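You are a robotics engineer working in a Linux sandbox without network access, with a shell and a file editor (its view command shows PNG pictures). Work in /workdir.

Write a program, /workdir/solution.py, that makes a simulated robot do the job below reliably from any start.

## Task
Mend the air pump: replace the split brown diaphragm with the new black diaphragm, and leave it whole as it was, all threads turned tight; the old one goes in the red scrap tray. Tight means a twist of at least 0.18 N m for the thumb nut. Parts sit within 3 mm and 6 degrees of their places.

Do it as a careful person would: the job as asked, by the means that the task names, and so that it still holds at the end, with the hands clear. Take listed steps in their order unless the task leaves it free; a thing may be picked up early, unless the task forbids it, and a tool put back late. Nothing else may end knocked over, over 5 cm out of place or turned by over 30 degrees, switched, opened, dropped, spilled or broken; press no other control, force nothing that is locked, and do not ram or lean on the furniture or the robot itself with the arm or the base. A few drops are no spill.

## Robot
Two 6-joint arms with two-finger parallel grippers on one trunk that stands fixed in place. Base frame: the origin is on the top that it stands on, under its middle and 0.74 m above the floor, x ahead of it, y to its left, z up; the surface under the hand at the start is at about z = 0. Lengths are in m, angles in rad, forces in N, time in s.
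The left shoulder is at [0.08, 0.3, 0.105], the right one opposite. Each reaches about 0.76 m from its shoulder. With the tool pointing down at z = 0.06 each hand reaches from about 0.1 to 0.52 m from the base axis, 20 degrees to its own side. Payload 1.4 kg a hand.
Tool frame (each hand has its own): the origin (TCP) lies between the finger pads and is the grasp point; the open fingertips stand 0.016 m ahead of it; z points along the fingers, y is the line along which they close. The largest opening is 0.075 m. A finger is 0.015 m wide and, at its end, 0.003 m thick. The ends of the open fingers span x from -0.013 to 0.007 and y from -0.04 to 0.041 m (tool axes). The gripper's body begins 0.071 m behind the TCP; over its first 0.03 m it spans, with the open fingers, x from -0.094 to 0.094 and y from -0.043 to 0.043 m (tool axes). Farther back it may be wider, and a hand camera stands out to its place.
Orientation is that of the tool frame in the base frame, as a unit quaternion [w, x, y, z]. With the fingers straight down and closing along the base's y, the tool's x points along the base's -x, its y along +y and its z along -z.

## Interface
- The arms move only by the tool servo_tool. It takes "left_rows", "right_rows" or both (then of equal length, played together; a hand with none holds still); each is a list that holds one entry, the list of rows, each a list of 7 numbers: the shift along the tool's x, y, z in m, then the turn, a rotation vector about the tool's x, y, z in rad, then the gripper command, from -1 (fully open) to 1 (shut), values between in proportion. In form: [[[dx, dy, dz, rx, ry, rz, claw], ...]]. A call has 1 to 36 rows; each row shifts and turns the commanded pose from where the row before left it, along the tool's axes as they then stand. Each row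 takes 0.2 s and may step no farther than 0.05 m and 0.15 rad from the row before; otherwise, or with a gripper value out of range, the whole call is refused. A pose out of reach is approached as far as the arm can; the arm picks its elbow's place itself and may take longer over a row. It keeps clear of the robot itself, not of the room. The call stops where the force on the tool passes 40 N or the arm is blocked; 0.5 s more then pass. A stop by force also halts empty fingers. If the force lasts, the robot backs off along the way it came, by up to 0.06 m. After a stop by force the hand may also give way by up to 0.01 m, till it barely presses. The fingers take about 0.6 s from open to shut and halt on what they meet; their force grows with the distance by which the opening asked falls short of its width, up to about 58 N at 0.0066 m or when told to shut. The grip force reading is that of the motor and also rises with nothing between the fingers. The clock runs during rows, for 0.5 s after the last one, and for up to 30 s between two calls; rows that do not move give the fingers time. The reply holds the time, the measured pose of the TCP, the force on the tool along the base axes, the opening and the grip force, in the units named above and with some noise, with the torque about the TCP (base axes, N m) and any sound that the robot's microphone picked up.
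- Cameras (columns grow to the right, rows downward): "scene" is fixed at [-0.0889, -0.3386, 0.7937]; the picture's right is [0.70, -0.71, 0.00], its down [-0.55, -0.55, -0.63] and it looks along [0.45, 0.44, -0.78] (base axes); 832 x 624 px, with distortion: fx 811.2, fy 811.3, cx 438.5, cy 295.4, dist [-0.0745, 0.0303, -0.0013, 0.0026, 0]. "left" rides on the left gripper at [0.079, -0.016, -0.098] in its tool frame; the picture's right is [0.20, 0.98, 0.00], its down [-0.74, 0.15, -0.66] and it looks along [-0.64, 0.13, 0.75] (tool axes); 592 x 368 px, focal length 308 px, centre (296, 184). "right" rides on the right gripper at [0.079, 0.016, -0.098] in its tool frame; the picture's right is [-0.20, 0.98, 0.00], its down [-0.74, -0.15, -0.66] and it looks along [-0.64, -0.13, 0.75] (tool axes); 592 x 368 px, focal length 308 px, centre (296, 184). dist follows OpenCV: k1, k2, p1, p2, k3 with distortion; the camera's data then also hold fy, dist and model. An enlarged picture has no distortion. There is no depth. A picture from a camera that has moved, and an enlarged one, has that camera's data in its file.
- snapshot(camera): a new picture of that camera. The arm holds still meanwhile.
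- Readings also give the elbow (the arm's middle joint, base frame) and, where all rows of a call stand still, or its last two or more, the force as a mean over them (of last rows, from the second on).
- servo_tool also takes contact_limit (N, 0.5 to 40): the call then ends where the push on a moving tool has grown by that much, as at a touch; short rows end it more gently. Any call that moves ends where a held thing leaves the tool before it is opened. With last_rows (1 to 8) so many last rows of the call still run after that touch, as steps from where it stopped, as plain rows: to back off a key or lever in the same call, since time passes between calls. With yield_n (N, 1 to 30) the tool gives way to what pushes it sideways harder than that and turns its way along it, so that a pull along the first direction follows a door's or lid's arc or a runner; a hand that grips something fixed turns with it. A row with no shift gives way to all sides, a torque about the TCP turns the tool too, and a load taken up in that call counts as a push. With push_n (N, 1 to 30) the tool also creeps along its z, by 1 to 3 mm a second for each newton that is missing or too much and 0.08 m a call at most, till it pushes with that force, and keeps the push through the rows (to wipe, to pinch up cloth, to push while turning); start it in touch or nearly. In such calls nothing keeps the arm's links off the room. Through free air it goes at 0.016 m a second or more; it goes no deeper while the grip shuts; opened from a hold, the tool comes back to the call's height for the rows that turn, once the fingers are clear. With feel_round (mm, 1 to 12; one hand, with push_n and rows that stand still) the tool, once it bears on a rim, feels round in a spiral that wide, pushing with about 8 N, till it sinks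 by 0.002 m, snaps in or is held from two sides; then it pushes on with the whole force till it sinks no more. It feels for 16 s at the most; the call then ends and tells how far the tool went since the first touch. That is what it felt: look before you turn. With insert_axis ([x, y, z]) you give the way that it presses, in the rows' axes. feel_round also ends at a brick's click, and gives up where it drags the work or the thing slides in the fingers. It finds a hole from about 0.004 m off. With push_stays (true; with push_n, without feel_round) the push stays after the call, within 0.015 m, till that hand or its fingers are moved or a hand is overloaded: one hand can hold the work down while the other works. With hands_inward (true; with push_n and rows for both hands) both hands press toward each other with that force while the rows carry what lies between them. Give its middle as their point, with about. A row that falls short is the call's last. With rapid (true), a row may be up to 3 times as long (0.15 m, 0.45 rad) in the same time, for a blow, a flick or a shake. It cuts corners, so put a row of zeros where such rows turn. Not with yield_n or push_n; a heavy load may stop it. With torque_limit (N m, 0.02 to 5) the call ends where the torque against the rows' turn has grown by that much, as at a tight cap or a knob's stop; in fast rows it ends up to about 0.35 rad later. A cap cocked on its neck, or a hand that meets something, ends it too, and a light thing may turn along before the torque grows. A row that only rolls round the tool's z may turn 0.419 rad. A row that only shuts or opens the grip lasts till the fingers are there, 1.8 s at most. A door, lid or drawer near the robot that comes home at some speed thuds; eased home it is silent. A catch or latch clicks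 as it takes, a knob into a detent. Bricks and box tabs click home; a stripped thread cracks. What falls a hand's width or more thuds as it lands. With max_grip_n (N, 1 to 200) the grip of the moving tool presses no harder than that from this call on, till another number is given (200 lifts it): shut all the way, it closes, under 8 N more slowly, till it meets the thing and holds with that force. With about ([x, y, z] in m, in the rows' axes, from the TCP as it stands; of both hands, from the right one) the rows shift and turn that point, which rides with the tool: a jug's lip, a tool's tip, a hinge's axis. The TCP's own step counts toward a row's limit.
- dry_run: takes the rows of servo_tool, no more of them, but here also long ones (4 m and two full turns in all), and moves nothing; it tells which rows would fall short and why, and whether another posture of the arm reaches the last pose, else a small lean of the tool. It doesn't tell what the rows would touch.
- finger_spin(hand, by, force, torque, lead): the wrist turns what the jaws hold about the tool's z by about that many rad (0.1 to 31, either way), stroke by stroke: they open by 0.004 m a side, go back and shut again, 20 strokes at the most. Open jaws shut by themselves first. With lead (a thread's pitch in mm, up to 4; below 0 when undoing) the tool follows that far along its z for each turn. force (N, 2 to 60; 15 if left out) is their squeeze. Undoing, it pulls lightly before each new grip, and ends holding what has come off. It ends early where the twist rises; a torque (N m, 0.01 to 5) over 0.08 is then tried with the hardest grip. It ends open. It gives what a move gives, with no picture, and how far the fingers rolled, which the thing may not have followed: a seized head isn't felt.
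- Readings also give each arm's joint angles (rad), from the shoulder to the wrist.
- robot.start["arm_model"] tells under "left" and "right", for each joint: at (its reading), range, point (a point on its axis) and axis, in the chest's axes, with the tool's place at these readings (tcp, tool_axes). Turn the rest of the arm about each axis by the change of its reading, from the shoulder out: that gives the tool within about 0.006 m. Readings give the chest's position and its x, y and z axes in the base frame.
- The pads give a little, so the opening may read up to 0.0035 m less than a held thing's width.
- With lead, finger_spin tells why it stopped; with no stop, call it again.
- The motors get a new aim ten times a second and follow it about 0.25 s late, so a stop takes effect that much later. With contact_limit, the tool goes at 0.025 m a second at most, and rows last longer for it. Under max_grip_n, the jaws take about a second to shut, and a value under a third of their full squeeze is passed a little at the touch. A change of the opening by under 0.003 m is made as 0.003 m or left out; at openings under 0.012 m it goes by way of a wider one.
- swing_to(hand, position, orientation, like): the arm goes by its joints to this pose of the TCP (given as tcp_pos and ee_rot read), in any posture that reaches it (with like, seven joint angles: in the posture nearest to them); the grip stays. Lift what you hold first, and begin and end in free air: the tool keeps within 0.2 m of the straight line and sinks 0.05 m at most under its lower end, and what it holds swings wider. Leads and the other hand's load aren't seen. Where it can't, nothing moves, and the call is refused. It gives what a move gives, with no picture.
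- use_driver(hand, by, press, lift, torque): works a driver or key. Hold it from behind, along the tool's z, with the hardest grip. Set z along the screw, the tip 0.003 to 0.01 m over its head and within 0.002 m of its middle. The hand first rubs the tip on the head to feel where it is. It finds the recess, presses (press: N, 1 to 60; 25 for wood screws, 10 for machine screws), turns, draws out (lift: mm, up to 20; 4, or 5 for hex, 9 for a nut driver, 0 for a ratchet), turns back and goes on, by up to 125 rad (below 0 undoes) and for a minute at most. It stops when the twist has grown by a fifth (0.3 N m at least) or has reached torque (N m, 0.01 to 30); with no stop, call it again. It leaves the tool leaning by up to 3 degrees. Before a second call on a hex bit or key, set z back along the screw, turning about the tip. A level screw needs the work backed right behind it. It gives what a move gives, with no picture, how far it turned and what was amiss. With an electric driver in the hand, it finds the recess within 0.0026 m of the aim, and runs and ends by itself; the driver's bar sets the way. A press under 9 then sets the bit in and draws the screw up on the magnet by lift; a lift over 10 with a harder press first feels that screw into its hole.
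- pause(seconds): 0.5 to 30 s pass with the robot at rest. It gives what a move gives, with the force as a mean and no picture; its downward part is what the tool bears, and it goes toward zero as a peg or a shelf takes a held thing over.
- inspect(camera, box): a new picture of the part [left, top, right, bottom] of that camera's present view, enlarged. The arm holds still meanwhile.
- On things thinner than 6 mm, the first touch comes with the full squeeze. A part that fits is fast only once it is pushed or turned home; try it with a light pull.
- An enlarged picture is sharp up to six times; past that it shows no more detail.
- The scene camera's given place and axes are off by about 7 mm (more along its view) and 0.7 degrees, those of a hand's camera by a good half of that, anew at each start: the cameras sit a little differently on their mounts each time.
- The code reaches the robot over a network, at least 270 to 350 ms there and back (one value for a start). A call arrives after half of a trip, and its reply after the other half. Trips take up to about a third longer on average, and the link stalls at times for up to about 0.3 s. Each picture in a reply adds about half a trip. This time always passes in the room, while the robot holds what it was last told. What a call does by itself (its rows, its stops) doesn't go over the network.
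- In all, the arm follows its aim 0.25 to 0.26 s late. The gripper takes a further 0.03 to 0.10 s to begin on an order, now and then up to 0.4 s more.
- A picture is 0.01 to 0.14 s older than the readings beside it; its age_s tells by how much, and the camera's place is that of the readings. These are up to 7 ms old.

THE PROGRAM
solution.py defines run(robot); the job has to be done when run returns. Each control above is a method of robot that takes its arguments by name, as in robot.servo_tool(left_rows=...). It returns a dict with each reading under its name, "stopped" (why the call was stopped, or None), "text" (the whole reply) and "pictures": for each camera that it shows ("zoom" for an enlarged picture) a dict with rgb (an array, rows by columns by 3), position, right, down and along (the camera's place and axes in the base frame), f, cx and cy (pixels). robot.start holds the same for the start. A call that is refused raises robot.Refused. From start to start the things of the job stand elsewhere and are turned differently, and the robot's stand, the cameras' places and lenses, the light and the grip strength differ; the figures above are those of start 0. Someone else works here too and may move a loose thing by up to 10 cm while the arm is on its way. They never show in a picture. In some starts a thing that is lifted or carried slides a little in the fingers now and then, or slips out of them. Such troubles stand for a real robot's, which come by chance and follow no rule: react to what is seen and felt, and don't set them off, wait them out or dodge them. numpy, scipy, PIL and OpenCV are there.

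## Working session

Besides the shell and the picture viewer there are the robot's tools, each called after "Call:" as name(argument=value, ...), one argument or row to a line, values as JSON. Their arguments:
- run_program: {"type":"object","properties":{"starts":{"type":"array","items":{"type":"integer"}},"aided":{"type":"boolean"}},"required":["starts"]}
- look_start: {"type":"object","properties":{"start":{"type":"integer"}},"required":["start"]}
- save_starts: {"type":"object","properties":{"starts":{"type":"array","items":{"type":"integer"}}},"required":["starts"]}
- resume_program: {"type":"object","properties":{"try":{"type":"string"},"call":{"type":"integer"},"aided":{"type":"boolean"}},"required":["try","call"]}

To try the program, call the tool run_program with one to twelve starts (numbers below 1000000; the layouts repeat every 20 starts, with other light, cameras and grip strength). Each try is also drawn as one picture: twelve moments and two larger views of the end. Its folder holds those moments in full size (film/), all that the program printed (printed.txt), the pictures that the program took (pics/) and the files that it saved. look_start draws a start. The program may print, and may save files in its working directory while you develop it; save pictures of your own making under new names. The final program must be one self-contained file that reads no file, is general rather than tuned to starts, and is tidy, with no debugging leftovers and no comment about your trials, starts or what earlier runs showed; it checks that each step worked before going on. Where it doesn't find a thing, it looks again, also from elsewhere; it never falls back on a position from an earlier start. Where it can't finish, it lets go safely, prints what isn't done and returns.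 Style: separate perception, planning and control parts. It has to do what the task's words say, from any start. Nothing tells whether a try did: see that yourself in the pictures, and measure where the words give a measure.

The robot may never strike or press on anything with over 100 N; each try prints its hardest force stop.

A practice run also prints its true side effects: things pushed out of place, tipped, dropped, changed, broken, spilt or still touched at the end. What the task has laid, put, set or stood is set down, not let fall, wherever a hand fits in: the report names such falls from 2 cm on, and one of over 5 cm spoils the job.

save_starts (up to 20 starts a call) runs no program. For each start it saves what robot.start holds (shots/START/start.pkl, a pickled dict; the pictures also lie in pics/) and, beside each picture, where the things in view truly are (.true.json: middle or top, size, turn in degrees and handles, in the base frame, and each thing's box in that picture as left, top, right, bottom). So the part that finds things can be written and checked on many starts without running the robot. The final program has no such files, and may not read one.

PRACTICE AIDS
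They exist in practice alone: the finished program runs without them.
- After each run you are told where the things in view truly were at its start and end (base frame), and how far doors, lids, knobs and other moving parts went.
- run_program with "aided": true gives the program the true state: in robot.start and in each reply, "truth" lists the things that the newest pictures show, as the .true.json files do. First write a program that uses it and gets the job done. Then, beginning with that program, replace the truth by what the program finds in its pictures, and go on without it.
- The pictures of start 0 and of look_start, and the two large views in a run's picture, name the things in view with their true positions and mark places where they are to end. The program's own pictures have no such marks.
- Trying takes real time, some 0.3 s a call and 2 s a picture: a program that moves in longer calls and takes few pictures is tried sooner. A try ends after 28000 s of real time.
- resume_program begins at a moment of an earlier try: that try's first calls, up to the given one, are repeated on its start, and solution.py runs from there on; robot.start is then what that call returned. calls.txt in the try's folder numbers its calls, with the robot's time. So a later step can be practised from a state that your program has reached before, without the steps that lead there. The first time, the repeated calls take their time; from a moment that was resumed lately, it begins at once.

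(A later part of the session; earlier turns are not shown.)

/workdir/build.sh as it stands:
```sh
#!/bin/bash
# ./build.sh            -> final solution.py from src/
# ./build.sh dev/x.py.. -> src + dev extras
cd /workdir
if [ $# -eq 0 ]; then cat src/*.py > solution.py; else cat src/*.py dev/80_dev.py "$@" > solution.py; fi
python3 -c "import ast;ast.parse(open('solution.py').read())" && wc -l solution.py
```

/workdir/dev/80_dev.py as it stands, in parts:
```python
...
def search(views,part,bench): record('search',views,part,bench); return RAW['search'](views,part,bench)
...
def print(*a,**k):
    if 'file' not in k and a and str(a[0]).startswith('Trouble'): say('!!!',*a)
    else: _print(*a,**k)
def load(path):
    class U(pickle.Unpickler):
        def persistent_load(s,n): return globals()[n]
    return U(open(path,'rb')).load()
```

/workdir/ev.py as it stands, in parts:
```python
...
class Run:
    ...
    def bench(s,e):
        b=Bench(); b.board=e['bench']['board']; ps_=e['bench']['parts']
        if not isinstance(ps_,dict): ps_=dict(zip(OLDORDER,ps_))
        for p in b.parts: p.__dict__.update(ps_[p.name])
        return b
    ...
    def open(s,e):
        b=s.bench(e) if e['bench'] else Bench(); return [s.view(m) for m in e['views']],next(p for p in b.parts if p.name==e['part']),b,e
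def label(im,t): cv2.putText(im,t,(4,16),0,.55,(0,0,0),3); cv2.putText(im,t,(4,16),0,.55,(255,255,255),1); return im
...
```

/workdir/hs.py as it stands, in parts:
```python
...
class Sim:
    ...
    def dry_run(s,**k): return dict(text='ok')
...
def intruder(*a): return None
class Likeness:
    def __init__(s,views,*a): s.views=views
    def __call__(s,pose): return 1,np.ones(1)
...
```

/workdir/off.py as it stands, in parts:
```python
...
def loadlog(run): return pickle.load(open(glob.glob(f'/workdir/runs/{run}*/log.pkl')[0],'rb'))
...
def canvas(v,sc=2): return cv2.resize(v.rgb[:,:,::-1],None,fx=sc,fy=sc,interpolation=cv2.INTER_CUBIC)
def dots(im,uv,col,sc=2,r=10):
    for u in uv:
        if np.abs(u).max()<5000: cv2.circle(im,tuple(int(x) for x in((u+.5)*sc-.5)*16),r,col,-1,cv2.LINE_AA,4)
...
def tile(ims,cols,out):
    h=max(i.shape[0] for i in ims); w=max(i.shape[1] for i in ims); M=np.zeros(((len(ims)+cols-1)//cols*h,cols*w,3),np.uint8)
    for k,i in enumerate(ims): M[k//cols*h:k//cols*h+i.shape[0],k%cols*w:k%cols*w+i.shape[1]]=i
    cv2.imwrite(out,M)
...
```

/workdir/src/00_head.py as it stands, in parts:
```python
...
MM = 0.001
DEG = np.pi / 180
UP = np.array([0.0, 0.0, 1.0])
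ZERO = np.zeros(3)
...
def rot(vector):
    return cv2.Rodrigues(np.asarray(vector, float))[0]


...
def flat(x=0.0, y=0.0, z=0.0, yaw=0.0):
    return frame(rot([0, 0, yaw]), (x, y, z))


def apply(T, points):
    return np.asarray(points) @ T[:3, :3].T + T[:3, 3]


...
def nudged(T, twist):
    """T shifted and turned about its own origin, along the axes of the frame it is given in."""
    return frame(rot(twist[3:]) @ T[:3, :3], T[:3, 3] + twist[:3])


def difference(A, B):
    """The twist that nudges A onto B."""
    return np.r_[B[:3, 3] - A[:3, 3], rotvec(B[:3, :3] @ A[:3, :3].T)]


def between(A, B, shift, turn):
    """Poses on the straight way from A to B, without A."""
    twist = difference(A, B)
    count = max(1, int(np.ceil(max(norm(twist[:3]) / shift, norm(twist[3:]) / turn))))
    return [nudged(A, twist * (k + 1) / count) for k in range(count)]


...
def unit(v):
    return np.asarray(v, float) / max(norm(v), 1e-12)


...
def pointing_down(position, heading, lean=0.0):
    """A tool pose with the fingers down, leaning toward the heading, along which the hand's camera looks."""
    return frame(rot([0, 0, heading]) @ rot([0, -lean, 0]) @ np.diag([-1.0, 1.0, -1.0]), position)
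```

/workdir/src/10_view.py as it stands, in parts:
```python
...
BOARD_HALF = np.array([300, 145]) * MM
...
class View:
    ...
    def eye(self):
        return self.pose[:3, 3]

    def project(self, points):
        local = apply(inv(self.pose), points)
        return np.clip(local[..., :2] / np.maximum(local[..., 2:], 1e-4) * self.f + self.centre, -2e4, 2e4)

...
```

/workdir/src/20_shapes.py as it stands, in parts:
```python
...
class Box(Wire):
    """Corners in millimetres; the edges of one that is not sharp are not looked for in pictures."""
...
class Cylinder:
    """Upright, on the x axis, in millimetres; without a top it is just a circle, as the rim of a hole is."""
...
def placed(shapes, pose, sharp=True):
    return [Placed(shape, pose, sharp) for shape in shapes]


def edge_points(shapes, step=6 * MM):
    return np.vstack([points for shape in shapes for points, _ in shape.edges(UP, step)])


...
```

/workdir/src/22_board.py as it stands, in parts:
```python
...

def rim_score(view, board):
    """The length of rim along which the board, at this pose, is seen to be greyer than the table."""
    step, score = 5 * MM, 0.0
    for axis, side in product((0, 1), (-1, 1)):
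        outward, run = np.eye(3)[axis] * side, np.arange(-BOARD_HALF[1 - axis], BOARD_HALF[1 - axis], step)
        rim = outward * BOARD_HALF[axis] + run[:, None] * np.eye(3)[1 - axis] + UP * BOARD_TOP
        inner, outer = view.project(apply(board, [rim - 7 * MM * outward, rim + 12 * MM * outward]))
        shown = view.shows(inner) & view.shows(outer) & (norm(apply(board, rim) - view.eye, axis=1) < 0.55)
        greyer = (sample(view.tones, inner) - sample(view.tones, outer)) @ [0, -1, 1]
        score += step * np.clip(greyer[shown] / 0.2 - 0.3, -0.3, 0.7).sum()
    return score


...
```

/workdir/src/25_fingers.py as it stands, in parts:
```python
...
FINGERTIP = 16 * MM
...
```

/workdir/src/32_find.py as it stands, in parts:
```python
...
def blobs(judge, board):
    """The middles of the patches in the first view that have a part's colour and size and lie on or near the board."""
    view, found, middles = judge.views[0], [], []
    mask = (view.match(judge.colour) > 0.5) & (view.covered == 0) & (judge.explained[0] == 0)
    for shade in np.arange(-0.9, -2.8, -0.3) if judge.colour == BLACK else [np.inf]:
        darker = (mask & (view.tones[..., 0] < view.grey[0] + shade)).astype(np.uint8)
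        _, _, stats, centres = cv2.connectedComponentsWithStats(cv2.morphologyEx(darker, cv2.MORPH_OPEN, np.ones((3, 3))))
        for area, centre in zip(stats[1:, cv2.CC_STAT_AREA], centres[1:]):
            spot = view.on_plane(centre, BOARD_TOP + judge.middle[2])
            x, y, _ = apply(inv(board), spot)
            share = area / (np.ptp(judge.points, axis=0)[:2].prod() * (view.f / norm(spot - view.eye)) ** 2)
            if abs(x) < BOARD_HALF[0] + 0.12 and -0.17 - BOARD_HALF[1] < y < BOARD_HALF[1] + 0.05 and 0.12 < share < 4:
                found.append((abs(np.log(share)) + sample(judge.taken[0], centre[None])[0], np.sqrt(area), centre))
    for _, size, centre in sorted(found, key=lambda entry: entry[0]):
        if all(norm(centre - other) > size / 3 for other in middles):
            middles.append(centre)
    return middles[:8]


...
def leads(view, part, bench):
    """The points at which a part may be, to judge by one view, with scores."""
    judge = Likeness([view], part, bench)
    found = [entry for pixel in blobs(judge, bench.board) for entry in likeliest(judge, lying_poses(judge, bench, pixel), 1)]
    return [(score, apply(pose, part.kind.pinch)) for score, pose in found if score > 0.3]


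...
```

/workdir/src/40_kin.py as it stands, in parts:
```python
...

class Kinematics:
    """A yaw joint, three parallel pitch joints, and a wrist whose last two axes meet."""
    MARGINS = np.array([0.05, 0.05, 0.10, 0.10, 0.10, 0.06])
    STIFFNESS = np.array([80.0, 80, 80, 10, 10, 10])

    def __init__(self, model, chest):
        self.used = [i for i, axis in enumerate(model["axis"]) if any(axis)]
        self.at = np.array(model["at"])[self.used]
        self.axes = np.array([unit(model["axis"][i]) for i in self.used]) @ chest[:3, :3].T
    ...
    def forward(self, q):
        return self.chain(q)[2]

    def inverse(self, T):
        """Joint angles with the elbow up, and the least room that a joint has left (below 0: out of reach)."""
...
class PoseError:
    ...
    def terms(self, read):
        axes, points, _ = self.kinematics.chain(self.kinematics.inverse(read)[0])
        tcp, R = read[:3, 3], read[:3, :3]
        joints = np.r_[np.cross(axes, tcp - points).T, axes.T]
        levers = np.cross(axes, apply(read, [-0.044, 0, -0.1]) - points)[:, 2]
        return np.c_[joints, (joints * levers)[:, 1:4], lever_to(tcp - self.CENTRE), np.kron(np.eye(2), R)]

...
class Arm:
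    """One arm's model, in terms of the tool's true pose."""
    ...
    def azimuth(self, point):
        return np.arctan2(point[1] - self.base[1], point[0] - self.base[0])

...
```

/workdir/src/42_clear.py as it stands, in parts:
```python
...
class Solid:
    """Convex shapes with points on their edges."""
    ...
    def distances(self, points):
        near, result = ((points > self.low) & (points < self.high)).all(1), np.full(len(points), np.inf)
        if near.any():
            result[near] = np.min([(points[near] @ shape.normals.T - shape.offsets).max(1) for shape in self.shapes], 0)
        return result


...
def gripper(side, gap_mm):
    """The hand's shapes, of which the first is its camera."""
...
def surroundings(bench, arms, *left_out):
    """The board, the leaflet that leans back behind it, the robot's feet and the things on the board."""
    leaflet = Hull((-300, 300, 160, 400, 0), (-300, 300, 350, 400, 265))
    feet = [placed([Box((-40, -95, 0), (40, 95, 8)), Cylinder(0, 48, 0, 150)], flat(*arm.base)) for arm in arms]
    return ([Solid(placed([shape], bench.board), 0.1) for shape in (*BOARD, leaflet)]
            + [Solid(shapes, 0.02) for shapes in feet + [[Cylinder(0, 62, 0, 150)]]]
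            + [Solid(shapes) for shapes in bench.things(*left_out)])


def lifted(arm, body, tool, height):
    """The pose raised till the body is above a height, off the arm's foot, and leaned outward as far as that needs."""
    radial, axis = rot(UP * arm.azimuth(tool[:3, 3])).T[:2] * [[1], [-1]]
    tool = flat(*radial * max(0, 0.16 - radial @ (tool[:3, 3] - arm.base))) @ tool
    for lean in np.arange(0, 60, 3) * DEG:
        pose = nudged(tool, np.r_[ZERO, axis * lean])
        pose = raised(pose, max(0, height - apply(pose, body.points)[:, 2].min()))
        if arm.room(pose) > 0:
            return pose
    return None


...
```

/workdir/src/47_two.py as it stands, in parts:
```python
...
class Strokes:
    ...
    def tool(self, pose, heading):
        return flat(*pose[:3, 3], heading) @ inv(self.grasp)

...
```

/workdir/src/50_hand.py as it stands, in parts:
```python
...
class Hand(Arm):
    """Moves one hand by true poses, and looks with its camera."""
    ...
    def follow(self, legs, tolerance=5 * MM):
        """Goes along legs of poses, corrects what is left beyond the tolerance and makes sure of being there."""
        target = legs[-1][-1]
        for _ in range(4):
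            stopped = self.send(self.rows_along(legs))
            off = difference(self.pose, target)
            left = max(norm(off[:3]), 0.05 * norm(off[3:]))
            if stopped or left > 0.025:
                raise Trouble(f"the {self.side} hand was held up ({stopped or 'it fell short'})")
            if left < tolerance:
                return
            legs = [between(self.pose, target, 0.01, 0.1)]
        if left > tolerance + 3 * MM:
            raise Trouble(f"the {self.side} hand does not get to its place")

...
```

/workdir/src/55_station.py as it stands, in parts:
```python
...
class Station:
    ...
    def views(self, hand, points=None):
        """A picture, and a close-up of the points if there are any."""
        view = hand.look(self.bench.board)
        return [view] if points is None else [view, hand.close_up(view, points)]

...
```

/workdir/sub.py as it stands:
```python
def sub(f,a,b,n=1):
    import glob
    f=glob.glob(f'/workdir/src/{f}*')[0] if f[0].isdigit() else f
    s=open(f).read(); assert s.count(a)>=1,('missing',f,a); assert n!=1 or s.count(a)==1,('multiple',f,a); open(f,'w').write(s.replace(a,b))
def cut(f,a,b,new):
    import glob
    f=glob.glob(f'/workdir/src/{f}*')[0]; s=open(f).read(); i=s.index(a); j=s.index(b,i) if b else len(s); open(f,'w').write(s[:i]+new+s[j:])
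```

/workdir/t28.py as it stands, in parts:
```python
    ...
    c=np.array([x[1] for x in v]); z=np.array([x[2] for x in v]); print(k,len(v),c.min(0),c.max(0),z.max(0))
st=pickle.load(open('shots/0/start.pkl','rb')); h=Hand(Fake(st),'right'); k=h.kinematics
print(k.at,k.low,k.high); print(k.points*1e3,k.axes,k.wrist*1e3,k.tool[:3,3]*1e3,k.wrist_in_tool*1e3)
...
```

```bash
cd /workdir && cat > dev/e21.py <<'EOF'
def run(robot):
    rng=np.random.default_rng(0); h=Hand(robot,'left'); out=[]
    def ask(T0,T1):
        sw=[h.kinematics.forward(q) for q in np.linspace(h.kinematics.inverse(h.read)[0],h.kinematics.inverse(T0)[0],6)[1:]]
        rows=h.rows(sw,limits=(1,3)); n=len(rows); way=between(T0,T1,.008,1); rows+=h.rows(way,T0,limits=(1,3))
        t=robot.dry_run(left_rows=[rows[:36]])['text']; out.append((T0,way,n,t))
    while len(out)<260:
        trunk=len(out)>=200
        az=rng.uniform(-100,60)*DEG; z=rng.choice([.015,.03,.06,.11,.14]); rel=rng.uniform(-110,110)*DEG; lean=rng.choice([0,0,15,30,45,-15,-30])*DEG
        if trunk:
            a=rng.uniform(0,60)*DEG; p0=np.array([np.cos(a),np.sin(a),0])*.22; p1=p0*.15; az=h.azimuth((p0+p1)/2)
        else: d=np.array([np.cos(az),np.sin(az),0]); p0=h.base+d*.24; p1=h.base+d*.04
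        T0,T1=(pointing_down(p+UP*z,az+rel,lean) for p in (p0,p1))
        if h.kinematics.inverse(T0)[1]>0 and h.kinematics.inverse(nudged(T0,difference(T0,T1)*.5))[1]>0: ask(T0,T1)
    pickle.dump(out,open('log.pkl','wb'))
EOF
./build.sh dev/e21.py
```

```text
2584 solution.py
```

Call:
run_program(
  starts=[0],
  aided=true,
)

```text
start 0: the program ran to its end; ended at 73 s after 260 calls; force stops 0; side effects: none; picture: runs/046_start0/film.png
truly, at the start (base frame, m): air pump chassis middle [0.308, 0.07, 0.043], turned -110.0 degrees; air pump cover middle [0.308, 0.07, 0.049], turned -110.0 degrees; new black diaphragm middle [0.266, 0.217, 0.022], turned -105.0 degrees; thumb nut middle [0.33, 0.132, 0.075], turned -110.0 degrees; thumb nut middle [0.285, 0.008, 0.075], turned -110.0 degrees; scrap top [0.29, -0.181, 0.013], turned -92.0 degrees; red scrap tray middle [0.29, -0.181, 0.02], turned -92.0 degrees; orange towel middle [0.439, 0.519, 0.022], its own corners [[0.529, 0.53, 0.003], [0.446, 0.619, 0.003], [0.355, 0.63, 0.022], [0.358, 0.391, 0.005]], 30% lying open; grey project board middle [0.358, 0.032, 0.005], turned -92.0 degrees; air pump leaflet middle [0.638, 0.029, 0.133], turned -93.0 degrees; cream laundry basket middle [0.59, -0.685, 0.045], turned 90.0 degrees
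truly, at the end (base frame, m): air pump chassis middle [0.308, 0.07, 0.043], turned -110.0 degrees; air pump cover middle [0.308, 0.07, 0.049], turned -110.0 degrees; new black diaphragm middle [0.266, 0.217, 0.022], turned -105.0 degrees; thumb nut middle [0.33, 0.132, 0.075], turned -110.0 degrees; thumb nut middle [0.285, 0.008, 0.075], turned -110.0 degrees; scrap top [0.29, -0.181, 0.013], turned -92.0 degrees; red scrap tray middle [0.29, -0.181, 0.02], turned -92.0 degrees; orange towel middle [0.439, 0.519, 0.022], its own corners [[0.529, 0.53, 0.003], [0.446, 0.619, 0.003], [0.355, 0.63, 0.022], [0.358, 0.391, 0.005]], 30% lying open; grey project board middle [0.358, 0.032, 0.005], turned -92.0 degrees; air pump leaflet middle [0.638, 0.029, 0.133], turned -93.0 degrees; cream laundry basket middle [0.59, -0.685, 0.045], turned 90.0 degrees
```

```bash
cd /workdir && cat > t60.py <<'EOF'
from ev import *
import re,collections
out=loadlog('046'); print(collections.Counter(re.sub(r'[\d.]+','N',t)[:170] for *_,t in out).most_common(8))
print(out[0][3]); print(out[3][3])
st=pickle.load(open('shots/0/start.pkl','rb')); k=Arm('left',st).kinematics; print(k.points,k.low,k.high,k.at)
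EOF
python3 t60.py
```

```text
[("left hand would fall short: row N, N, N, N, N, N, N, N, N, N, N, N (row N: the arm would meet the robot's body; short by N m and N rad; no clear posture reaches the last ", 32), ("left hand would fall short: row N, N, N, N, N, N, N, N, N (row N: the arm would meet the robot's body; short by N m and N rad; no clear posture reaches the last pose from", 30), ("left hand would fall short: row N, N, N, N, N, N, N, N, N, N (row N: the arm would meet the robot's body; short by N m and N rad; no clear posture reaches the last pose f", 22), ("left hand would fall short: row N, N, N, N, N, N, N, N, N, N, N, N, N, N (row N: the arm would meet the robot's body; short by N m and N rad; no clear posture reaches the", 20), ("left hand would fall short: row N, N, N, N, N, N, N, N (row N: the arm would meet the robot's body; short by N m and N rad; no clear posture reaches the last pose from he", 18), ("left hand would fall short: row N, N, N, N, N, N, N, N, N, N, N (row N: the arm would meet the robot's body; short by N m and N rad; no clear posture reaches the last pos", 14), ("left hand would fall short: row N, N, N, N, N, N, N, N, N, N, N, N, N (row N: the arm would meet the robot's body; short by N m and N rad; no clear posture reaches the la", 13), ("left hand would fall short: row N, N, N, N, N, N, N, N, N, N, N, N, N, N, N (row N: the arm would meet the robot's body; short by N m and N rad; no clear posture reaches ", 12)]
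left hand would fall short: row 19, 20, 21, 22, 23, 24, 25, 26, 27, 28, 29, 30 (row 19: the arm would meet the robot's body; short by 0.004 m and 0.0 rad; no clear posture reaches the last pose from here)
left hand would fall short: row 22, 23, 24, 25, 26, 27, 28, 29, 30 (row 22: the arm would meet the robot's body; short by 0.006 m and 0.0 rad; no clear posture reaches the last pose from here)
[[0.06 0.3  0.06]
 [0.08 0.3  0.1 ]
 [0.19 0.3  0.34]
 [0.45 0.3  0.36]
 [0.48 0.3  0.28]
 [0.44 0.3  0.25]] [-2.58 -1.54  0.03 -1.54  0.03 -2.06] [3.02 2.06 3.05 1.54 3.11 2.06] [0.01 0.45 1.31 1.4  1.57 0.01]
```

```bash
cd /workdir && cat > t60.py <<'EOF'
from ev import *
import re,collections
out=loadlog('046'); st=pickle.load(open('shots/0/start.pkl','rb')); arm=Arm('left',st); k=arm.kinematics
data=[]
for i,(T0,way,n,t) in enumerate(out):
    m=re.search(r"\(row (\d+): ([^;]*); short by ([\d.]+) m",t)
    if not m: data.append((i,None,way[-1],'ok')); continue
    r=int(m[1])-1-n
    if r<1: continue
    T=way[r]; d=unit(difference(way[r],way[r-1])[:3]); T=flat(*d*float(m[3]))@T
    data.append((i,m[2],T,m[2]))
print(collections.Counter((d[0]>=200,d[3]) for d in data))
pickle.dump(data,open('/tmp/selfc.pkl','wb'))
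g=gripper('left',75)
rows=[]
for i,why,T,w in data:
    if 'body' in w:
        P=apply(T,g.points); c=arm.base if i<200 else ZERO
        rr=norm((P-c)[:,:2],axis=1); j=rr.argmin()
        q=k.inverse(T)[0]
        rows.append((i,round(norm((T[:3,3]-c)[:2])*1e3),round(T[2,3]*1e3),round(q[5]/DEG),round(np.arccos(-T[2,2])/DEG),round(rr[j]*1e3),round(P[j,2]*1e3),np.round(g.points[j]*1e3).astype(int).tolist(),round(q[0]/DEG),round(q[1]/DEG)))
for r in rows[:40]+rows[-25:]: print(*r)
EOF
python3 t60.py
```

```text
Counter({(False, "the arm would meet the robot's body"): 164, (True, "the arm would meet the robot's body"): 52, (False, 'joint 4 at its end (1 is at the shoulder)'): 18, (True, 'ok'): 2})
0 132 60 -82 0 66 161 [-25, -64, -101] 17 -32
2 137 30 -72 15 66 91 [-28, -64, -71] -13 -26
3 110 60 37 0 66 158 [8, 64, -98] -51 -29
4 97 15 4 30 58 136 [96, -4, -84] 67 9
5 128 60 -104 15 61 141 [-49, -64, -71] 52 -32
6 174 15 47 45 55 174 [-9, 38, -215] 105 -46
7 160 30 52 45 49 202 [-28, 38, -215] -29 -50
8 114 110 -80 15 49 209 [-7, -64, -101] -10 -37
10 111 110 41 30 51 178 [8, 64, -74] -28 -18
11 139 110 -71 45 41 174 [8, -64, -98] 6 -47
12 173 60 -23 15 53 146 [96, -31, -115] 5 -26
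13 117 30 20 0 55 145 [96, -1, -115] -50 -23
14 151 30 40 15 107 104 [8, 64, -74] 65 -5
15 113 110 -42 30 51 178 [8, -64, -74] 113 -18
16 152 60 -8 0 53 178 [96, -28, -118] 49 -15
17 113 110 -76 0 48 181 [-15, -64, -71] -5 -36
18 76 140 37 15 14 346 [-6, 38, -212] 7 -47
19 150 15 71 30 67 96 [8, 64, -98] -35 -33
20 138 60 80 30 60 141 [8, 64, -98] 39 -36
21 79 30 22 15 48 16 [6, 40, 16] 9 -18
22 142 15 39 0 94 113 [8, 64, -98] -60 -17
23 120 110 -49 30 51 188 [8, -64, -86] 5 -22
24 163 15 57 30 97 83 [8, 64, -74] -78 -2
25 154 60 45 30 99 128 [8, 64, -74] 40 -3
26 137 30 -76 30 56 111 [8, -64, -98] -50 -36
27 112 15 -22 30 64 139 [96, -31, -87] -1 7
29 106 110 -41 0 56 208 [8, -64, -98] 26 -31
30 130 30 -65 0 66 128 [8, -64, -98] -24 -27
32 180 15 -55 30 95 96 [8, -64, -98] -42 -29
33 73 60 12 15 35 189 [96, -1, -108] 19 -20
34 67 110 11 15 14 215 [36, -1, -118] -53 -52
35 116 15 -45 15 61 89 [8, -64, -74] 37 -15
36 162 15 -56 30 96 83 [8, -64, -74] 75 -2
37 112 110 72 15 43 203 [8, 64, -98] -31 -38
39 103 60 32 0 66 158 [8, 64, -98] -17 -30
40 114 110 61 0 50 208 [8, 64, -98] -71 -33
42 100 60 24 30 60 49 [6, 40, 16] -12 -4
43 207 15 -39 30 91 66 [96, -31, -115] -50 -25
44 112 110 -69 15 42 203 [8, -64, -98] -59 -38
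45 117 30 21 15 75 139 [96, -1, -87] -56 -7
230 111 15 29 15 44 81 [-9, -64, -71] 78 12
231 58 140 21 0 7 152 [-26, -45, -12] 91 6
232 59 140 42 15 7 219 [-40, -64, -71] 96 -7
233 78 60 99 15 17 266 [-6, -38, -212] 92 -4
234 99 110 -34 0 5 211 [-94, -6, -101] 95 -2
235 73 110 43 0 10 211 [-1, -64, -101] 86 1
236 109 15 16 15 38 108 [8, -64, -98] 81 8
237 140 60 -76 15 3 246 [-82, 35, -215] 93 2
239 86 110 -82 0 3 325 [-82, 16, -215] 94 2
240 101 30 14 0 38 128 [8, -64, -98] 80 15
241 181 15 -63 30 24 165 [-73, -38, -215] 88 26
242 107 60 68 45 32 112 [-2, -64, -71] 103 -17
243 54 140 17 0 6 152 [-19, -45, -12] 91 9
244 187 15 91 45 48 174 [-9, -38, -215] 86 -5
245 111 110 -33 0 7 211 [-94, -48, -101] 88 1
246 96 60 46 15 28 129 [8, -64, -74] 86 -7
247 40 110 -46 30 7 218 [-94, 6, -71] 90 -12
248 137 110 -36 15 2 287 [-82, 38, -206] 101 -2
249 143 60 -91 15 4 243 [-82, 38, -212] 91 1
251 138 15 76 15 31 101 [96, -31, -115] 75 -2
252 73 15 64 15 2 121 [96, -22, -84] 72 18
256 67 140 70 0 2 258 [61, -31, -118] 81 5
257 80 60 89 15 21 266 [-6, -38, -212] 91 -5
258 129 15 -63 0 35 116 [-94, 0, -101] 87 3
259 122 30 -4 15 43 87 [-43, -64, -71] 81 20
```

```bash
cd /workdir && cat > t61.py <<'EOF'
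from ev import *
data=pickle.load(open('/tmp/selfc.pkl','rb')); st=pickle.load(open('shots/0/start.pkl','rb')); arm=Arm('left',st); k=arm.kinematics
g=Solid(gripper('left',75).shapes,3*MM); ims=[]
for mode in('fixed','rot','trunk'):
  for z0,z1 in((0,.04),(.04,.08),(.08,.12),(.12,.16),(.16,.2),(.2,.3)):
    im=np.full((230,230,3),255,np.uint8)
    for i,why,T,w in data:
        if 'body' in w and (i>=200)==(mode=='trunk'):
            P=apply(T,g.points)-(arm.base if i<200 else 0)
            if mode=='rot': P=P@rot(UP*k.inverse(T)[0][0])
            P=P[(P[:,2]>z0)&(P[:,2]<z1)]; u=np.round(115+P[:,:2]*[750,-750]).astype(int); u=u[(u>=0).all(1)&(u<230).all(1)]; im[u[:,1],u[:,0]]=0
    for r in(.05,.1): cv2.circle(im,(115,115),int(r*750),(0,0,255),1)
    ims.append(label(im,f'{mode} {z0}'))
tile(ims,6,'v/self.png')
EOF
python3 t61.py
```

```text
(no output)
```

View /workdir/v/self.png

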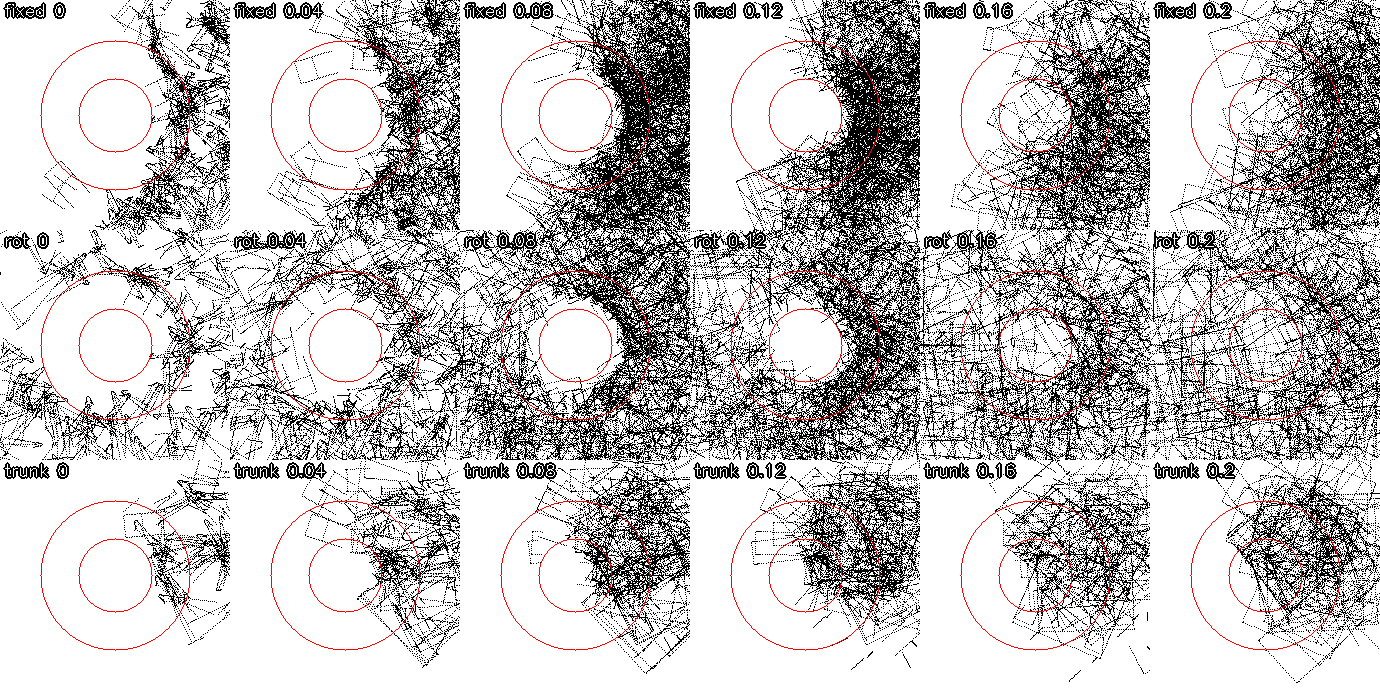

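```bash
cd /workdir && cat > t62.py <<'EOF'
from ev import *
data=pickle.load(open('/tmp/selfc.pkl','rb')); st=pickle.load(open('shots/0/start.pkl','rb')); arm=Arm('left',st); k=arm.kinematics
g=gripper('left',75)
def ev(shapes,trunk=False):
    obs=[Solid(placed(shapes,np.eye(4) if trunk else flat(*arm.base)),.02)]; out=[]
    for i,why,T,w in data:
        if 'body' in w and (i>=200)==trunk:
            P=apply(T,g.points); m=0.07*norm(g.points-UP*FINGERTIP,axis=1); out.append(((obs[0].distances(P)-m).min()*1e3,i,T))
    return out
for R,H in((48,150),(60,170),(60,200),(60,260),(65,220)):
  for foot in ([],[Box((-40,-95,0),(55,95,75))],[Box((-40,-85,0),(50,85,100))]):
    o=ev([Cylinder(0,R,0,H)]+foot); print(R,H,len(foot),np.percentile([min(x[0],30) for x in o],[5,25,50,75,90,97,100]).round())
o=ev([Cylinder(0,60,0,220)])
for d,i,T in sorted(o,key=lambda x:-x[0])[:26]:
    q=k.inverse(T)[0]; P=apply(T,g.points)-arm.base; j=norm(P[:,:2],axis=1).argmin(); print(round(min(d,99)),i,np.round((T[:3,3]-arm.base)*1e3),np.round(q/DEG),'near',np.round(P[j]*1e3))
o=ev([Cylinder(0,62,0,150)],True); print(np.percentile([min(x[0],30) for x in o],[5,25,50,75,90,97,100]).round())
EOF
python3 t62.py
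```

```text
48 150 0 [-12.   0.   6.  12.  30.  30.  30.]
48 150 1 [-17. -13.  -4.   3.   8.  13.  16.]
48 150 1 [-23. -11.  -6.   2.   7.  10.  15.]
60 170 0 [-25. -13.  -6.  -0.  20.  30.  30.]
60 170 1 [-25. -15. -12.  -5.  -0.   3.  12.]
60 170 1 [-27. -16. -11.  -5.  -0.   5.  14.]
60 200 0 [-34. -18.  -8.  -1.  20.  30.  30.]
60 200 1 [-34. -18. -14.  -6.  -2.   1.  12.]
60 200 1 [-35. -19. -13.  -6.  -1.   3.  14.]
60 260 0 [-47. -20.  -8.  -1.  20.  30.  30.]
60 260 1 [-47. -20. -14.  -6.  -2.   1.  12.]
60 260 1 [-47. -21. -13.  -6.  -2.   3.  14.]
65 220 0 [-40. -23. -13.  -6.  15.  27.  30.]
65 220 1 [-40. -23. -15. -10.  -6.   0.  11.]
65 220 1 [-40. -24. -16.  -8.  -5.   2.  14.]
99 14 [   9. -151.   30.] [ 65.  -5. 137.  60.  80.  40.] near [ 45. -97. 104.]
99 56 [   5. -172.   15.] [ 75. -14. 143.  51.  90.  67.] near [   5. -108.  113.]
99 59 [  16. -184.   15.] [ 57. -14. 147.  51.  45. -96.] near [ 52. -93.  83.]
99 105 [172. 156.  30.] [-58. -30. 155.  20.  59. -38.] near [ 36.  92. 189.]
99 116 [  69. -174.   15.] [ 96. -16. 148.  49. 135.  92.] near [  -0. -104.   83.]
35 104 [ 74. 115.  60.] [-80. -11. 134.  69.  81.  37.] near [ 13.  95. 134.]
32 25 [  37. -150.   60.] [ 40.  -3. 135.  69.  68.  45.] near [ 56. -82. 128.]
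32 60 [  45. -128.   30.] [ 40.   5. 135.  65.  73.  31.] near [ 37. -87.  22.]
29 46 [ 78. 105.  60.] [-80.   3. 129.  75.  76.  25.] near [44. 81. 49.]
29 24 [128. 101.  15.] [-78.  -2. 145.  53.  64.  57.] near [64. 73. 83.]
28 36 [133. -93.  15.] [ 75.  -2. 146.  53. 116. -56.] near [ 67. -69.  83.]
27 92 [  85. -141.   30.] [ 74. -23. 144.  58.  90. -91.] near [ 23. -92. 101.]
26 22 [ 93. 107.  15.] [-60. -17. 145.  52.  90.  39.] near [ 32.  89. 113.]
21 145 [  74. -117.   30.] [ 81.  10. 130.  68. 103. -24.] near [ 57. -70. 154.]
21 64 [124. -79.  15.] [ 72.   0. 144.  56. 113. -47.] near [ 55. -69.  83.]
20 52 [  57. -156.   30.] [  39.  -19.  147.   60.   46. -101.] near [ 62. -64. 106.]
20 32 [157.  89.  15.] [-42. -29. 152.  40.  65. -55.] near [85. 44. 96.]
20 43 [156. 136.  15.] [-50. -25. 151.  31.  70. -39.] near [20. 89. 66.]
19 130 [ 87. 126.  60.] [-98. -11. 141.  67.  65.  55.] near [ 34.  80. 128.]
16 157 [  87. -102.   15.] [ 74.  11. 133.  64. 103. -24.] near [ 64. -57. 139.]
16 181 [  48. -139.   30.] [ 89.  -3. 135.  61.  98. -31.] near [ 58. -63. 139.]
14 136 [188.  76.  30.] [-44. -34. 156.  32.  52. -51.] near [ 38.  81. 189.]
11 127 [121. -74.  30.] [ 63. -17. 145.  59. 103. -60.] near [ 62. -49. 104.]
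11 119 [   5. -154.   60.] [ 71. -30. 141.  65.  60. -84.] near [ 30. -73. 141.]
10 89 [  30. -143.   15.] [ 78. -29. 150.  48. 101.  47.] near [ 34. -71. 108.]
6 45 [89. 76. 30.] [-56.  -7. 138.  63.  85.  21.] near [ 75.   8. 139.]
[-45. -39. -33. -20.  -9.  16.  30.]
```

```bash
cd /workdir && cat > t63.py <<'EOF'
from ev import *
r=Run('045_start25'); ims=[]; base=[np.array([.06+.003,.3+.02,0]),np.array([.06+.003,-.3+.02,0])]
for n in (47,50,63,66):
    e=next(e for e in r.events if e['kind']=='leads' and e['views'][0]['n']==n); views,part,b,e=r.open(e); v=views[0]; im=canvas(v,1)
    for p in base:
        for sh in placed([Box((-40,-95,0),(40,95,8)),Cylinder(0,48,0,150)],flat(*p)): dots(im,v.project(edge_points([sh])),(0,255,0),1)
    dots(im,v.project(edge_points([Cylinder(0,62,0,150)])),(0,255,0),1)
    ims.append(im)
tile(ims,2,'v/feet.png')
EOF
python3 t63.py
```

```text
(no output)
```

View /workdir/v/feet.png

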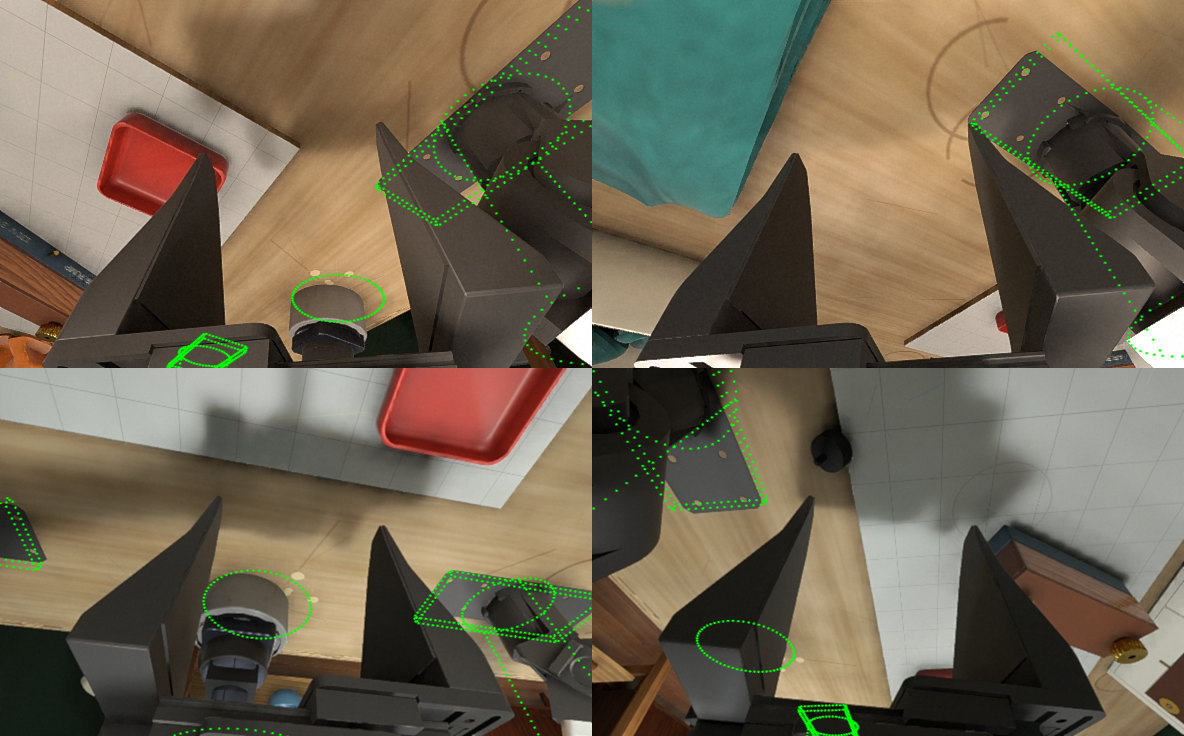

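```bash
cd /workdir && python3 - <<'EOF'
from sub import *
sub('32','''            x, y, _ = apply(inv(board), spot)
''','')
sub('32','''            if abs(x) < BOARD_HALF[0] + 0.12 and -0.17 - BOARD_HALF[1] < y < BOARD_HALF[1] + 0.05 and 0.12 < share < 4:
''','''            if spot[0] > TOES and beyond_rim(board, spot) < 0.15 and 0.12 < share < 4:
''')
sub('32','''    return [(score, apply(pose, part.kind.pinch)) for score, pose in found if score > 0.3]''',
'''    return [(score - 2 * beyond_rim(bench.board, pose[:3, 3]), apply(pose, part.kind.pinch))
            for score, pose in found if score > 0.3]''')
sub('32','''class Likeness:''','''TOES = 0.115  # how far ahead the robot's feet reach


class Likeness:''')
sub('22','''def rim_score(''','''def beyond_rim(board, point):
    return norm(np.maximum(np.abs(apply(inv(board), point)[:2]) - BOARD_HALF, 0))


def rim_score(''')
sub('42','''[Box((-40, -95, 0), (40, 95, 8)), Cylinder(0, 48, 0, 150)]''','''[Box((-40, -95, 0), (52, 95, 75)), Cylinder(0, 60, 0, 190)]''')
sub('42','''max(0, 0.16 - radial @ (tool[:3, 3] - arm.base))''','''max(0, 0.22 - radial @ (apply(tool, WRIST) - arm.base))''')
sub('40','''apply(read, [-0.044, 0, -0.1])''','''apply(read, WRIST)''')
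sub('40','''class Kinematics:''','''WRIST = np.array([-0.044, 0, -0.1])  # a point on the axis about which the hand rolls, in the tool's frame


class Kinematics:''')
sub('50','''            if stopped or left > 0.025:
''','''            if stopped or left > 0.025:
                self.mishaps.append(target)
''')
EOF
python3 hs.py -v 13 | grep -v "^==" | cut -c1-150 | head -40; python3 hs.py 5 11 12
```

```text
17 strokes left 200 lean 0
22 down thumb nut 1 (315,191,9)y-63t0 [-63   0   0]
39 strokes left 200 lean 0
44 down thumb nut 2 (234,225,9)y-63t0 [-63   0   0]
51 pick cover l (232,58,31)y-112t0 [-112    0    0]
62 down cover (347,279,9)y-33t0 [-33   0   0]
73 pick lever l (233,61,47)y-112t0 [-112    0    0]
84 down lever (365,98,9)y57t0 [57  0  0]
94 hold r [37.  0. 34.] [28 14 65]
120 down old diaphragm (239,-111,16)y42t0 [42  0  0]
127 ! Trouble: no hand can move the new diaphragm.
128 ! Trouble: no hand can move the new diaphragm.
128 ! Trouble: no hand can move the new diaphragm.
128 ! Trouble: no hand can move the new diaphragm.
128 ! Trouble: no hand can move the new diaphragm.
128 ! Trouble: no hand can move the new diaphragm.
128 ! Trouble: no hand can move the new diaphragm.
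128 ! Trouble: no hand can move the new diaphragm.
128 ! Trouble: no hand can move the new diaphragm.
128 ! Trouble: no hand can move the new diaphragm.
13 FAIL fit the new diaphragm 14s picks 2 10 ['! Trouble: no hand can move the new diaphragm.', '! Trouble: no hand can move the new diaphragm.']
5 ok 31s picks 8 1 ['! Trouble: there is no clear way for the left hand.']
11 ok 37s picks 8 
12 ok 21s picks 7 Traceback (most recent call last):
  File "<string>", line 2339, in fit_diaphragm
  File "<string>", line 2053, in fetch
  File "<string>", line 2035, in park
Trouble: no hand can move the new diaphragm
Traceback (most recent call last):
  File "<string>", line 2339, in fit_diaphragm
  File "<string>", line 2053, in fetch
  File "<string>", line 2035, in park
Trouble: no hand can move the new diaphragm
Traceback (most recent call last):
  File "<string>", line 2339, in fit_diaphragm
  File "<string>", line 2053, in fetch
  File "<string>", line 2035, in park
Trouble: no hand can move the new diaphragm
Traceback (most recent call last):
  File "<string>", line 2339, in fit_diaphragm
  File "<string>", line 2053, in fetch
  File "<string>", line 2035, in park
Trouble: no hand can move the new diaphragm
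Traceback (most recent call last):
  File "<string>", line 2339, in fit_diaphragm
  File "<string>", line 2053, in fetch
  File "<string>", line 2035, in park
Trouble: no hand can move the new diaphragm
Traceback (most recent call last):
  File "<string>", line 2339, in fit_diaphragm
  File "<string>", line 2053, in fetch
  File "<string>", line 2035, in park
Trouble: no hand can move the new diaphragm
Traceback (most recent call last):
  File "<string>", line 2339, in fit_diaphragm
  File "<string>", line 2053, in fetch
  File "<string>", line 2035, in park
Trouble: no hand can move the new diaphragm
Traceback (most recent call last):
  File "<string>", line 2339, in fit_diaphragm
  File "<string>", line 2053, in fetch
  File "<string>", line 2035, in park
Trouble: no hand can move the new diaphragm
Traceback (most recent call last):
  File "<string>", line 2339, in fit_diaphragm
  File "<string>", line 2053, in fetch
  File "<string>", line 2035, in park
Trouble: no hand can move the new diaphragm
Traceback (most recent call last):
  File "<string>", line 2339, in fit_diaphragm
  File "<string>", line 2053, in fetch
  File "<string>", line 2035, in park
Trouble: no hand can move the new diaphragm
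```

```bash
cd /workdir && cat > t62.py <<'EOF'
from ev import *
from scipy.optimize import minimize
data=pickle.load(open('/tmp/selfc.pkl','rb')); st=pickle.load(open('shots/0/start.pkl','rb')); arm=Arm('left',st); k=arm.kinematics
g=gripper('left',75); D=[(i,T) for i,why,T,w in data if 'body' in w and i<200]
P=np.array([apply(T,g.points)-arm.base for i,T in D])*1e3; m=70*norm(g.points-UP*FINGERTIP,axis=1)
def dist(x):
    a,b,h,R,H=x
    foot=np.maximum(np.maximum(np.abs(P[...,0])-a,np.abs(P[...,1])-b),P[...,2]-h); cyl=np.maximum(norm(P[...,:2],axis=-1)-R,P[...,2]-H)
    return np.minimum(foot,cyl)-m
def cost(x): d=dist(x).min(1); return np.where(d>0,5*d,-d).mean()
best=min((minimize(cost,x0,method='Nelder-Mead') for x0 in([50,100,30,55,180],[40,110,50,55,200],[60,120,20,60,170])),key=lambda r:r.fun); print(best.x,best.fun)
d=dist(best.x); print(np.percentile(d.min(1),[0,5,25,50,75,90,97,100]).round())
for n in list(np.argsort(-d.min(1))[:14])+list(np.argsort(d.min(1))[:6]):
    i,T=D[n]; j=d[n].argmin(); print(round(d[n,j]),i,np.round((T[:3,3]-arm.base)*1e3),np.round(k.inverse(T)[0]/DEG),'near',np.round(P[n,j]),np.round(g.points[j]*1e3))
for run,in (('045_start33',),('045_start31',)):
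    r=Run(run); e=[e for e in r.events if e['kind']=='search'][-1]; views,part,b,e=r.open(e); s=search(views,part,b); print(run,s.pose[:3,3]*1e3,'axis',s.pose[:3,2],np.arctan2(s.pose[1,2],s.pose[0,2])/DEG,[t for t in e['truth'] if 'new' in t['name']])
EOF
python3 t62.py
```

```text
[ 41.71 109.38  50.89  58.74 137.67] 9.173980643373364
[-26. -18.  -9.  -4.  -1.   1.   5.  19.]
19 193 [ 80.  97. 110.] [-51. -38. 132.  71.  86. -15.] near [  3.   8. 166.] [ 96. -28. -84.]
19 167 [ 79. -92. 110.] [ 49. -39. 133.  71.  90.  -1.] near [-15. -21. 166.] [ 96. -28. -84.]
12 48 [ 75. -10. 110.] [  5. -35. 132.  83.  90.   4.] near [ 70.  28. 152.] [  7.  38. -42.]
9 100 [ 83.  56. 110.] [-53. -18. 127.  84.  84.  22.] near [42. 56. 96.] [ 6. 40. 16.]
5 99 [ 86. -41. 110.] [  7. -18. 128.  85.  85.  20.] near [67. -4. 96.] [ 6. 40. 16.]
4 144 [ 56. -69. 110.] [ 40. -33. 131.  82.  90.  22.] near [ 66. -18. 143.] [  6.  51. -33.]
4 66 [ 70. -79. 110.] [ 75. -20. 129.  84.  98. -33.] near [ 21. -65. 143.] [  6. -51. -33.]
4 69 [140.  31.  30.] [-47. -23. 149.  59.  76.  71.] near [51. 74. 62.] [-69.  58. -52.]
3 187 [ 91.  41. 110.] [-11. -31. 131.  81.  90. -32.] near [ 67.  -5. 143.] [  6. -51. -33.]
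3 101 [82. 85. 60.] [-17. -17. 139.  70. 100. -41.] near [ 66.  22. 134.] [  8. -64. -74.]
3 166 [116.  -8.  60.] [ 32. -17. 138.  70. 100. -39.] near [ 59. -38. 134.] [  8. -64. -74.]
3 87 [  2. -73. 110.] [ 82. -36. 132.  83.  90.  10.] near [ 36. -55. 145.] [  6.  38. -35.]
3 56 [   5. -172.   15.] [ 75. -14. 143.  51.  90.  67.] near [   6. -116.   59.] [  7.  55. -44.]
3 65 [109.  26.  30.] [-41. -14. 144.  63.  81.  37.] near [ 49.  49. 104.] [  8.  64. -74.]
-26 109 [132.  26.  30.] [ 29. -37. 155.  63. 135.  92.] near [ 40. -11.  98.] [   5.   64. -101.]
-25 199 [ 81. -89.  30.] [ 65. -53. 156.  57. 113.  46.] near [ 40. -16. 113.] [   8.   60. -101.]
-24 91 [169. 103.  30.] [-35. -53. 164.  24.  84.  -6.] near [40. 22. 46.] [  96.  -16. -118.]
-23 51 [ 77. 116.  60.] [-94. -48. 152.  64.  46. -72.] near [ 27.  35. 119.] [  8. -64. -92.]
-23 111 [  63. -126.   60.] [101. -45. 151.  64. 134.  76.] near [ 15. -40. 124.] [  8.  64. -98.]
-21 32 [157.  89.  15.] [-42. -29. 152.  40.  65. -55.] near [29. 99. 40.] [ 96. -28. -84.]
045_start33 [145.57 302.56  18.23] axis [-0.74 -0.05 -0.67] -176.16953406850257 [{'name': 'new black diaphragm', 'centre': [0.144, 0.306, 0.01], 'size': [0.028, 0.028, 0.026], 'yaw': -122.0, 'tilt': 131, 'foot_top_z': [-0.014, 0.033]}]
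045_start31 [189.95  55.48  18.14] axis [-0.71 -0.17 -0.69] -166.6800950810735 [{'name': 'new black diaphragm', 'centre': [0.19, 0.05, 0.01], 'size': [0.028, 0.028, 0.026], 'yaw': 97.0, 'tilt': 131, 'foot_top_z': [-0.012, 0.031]}]
```

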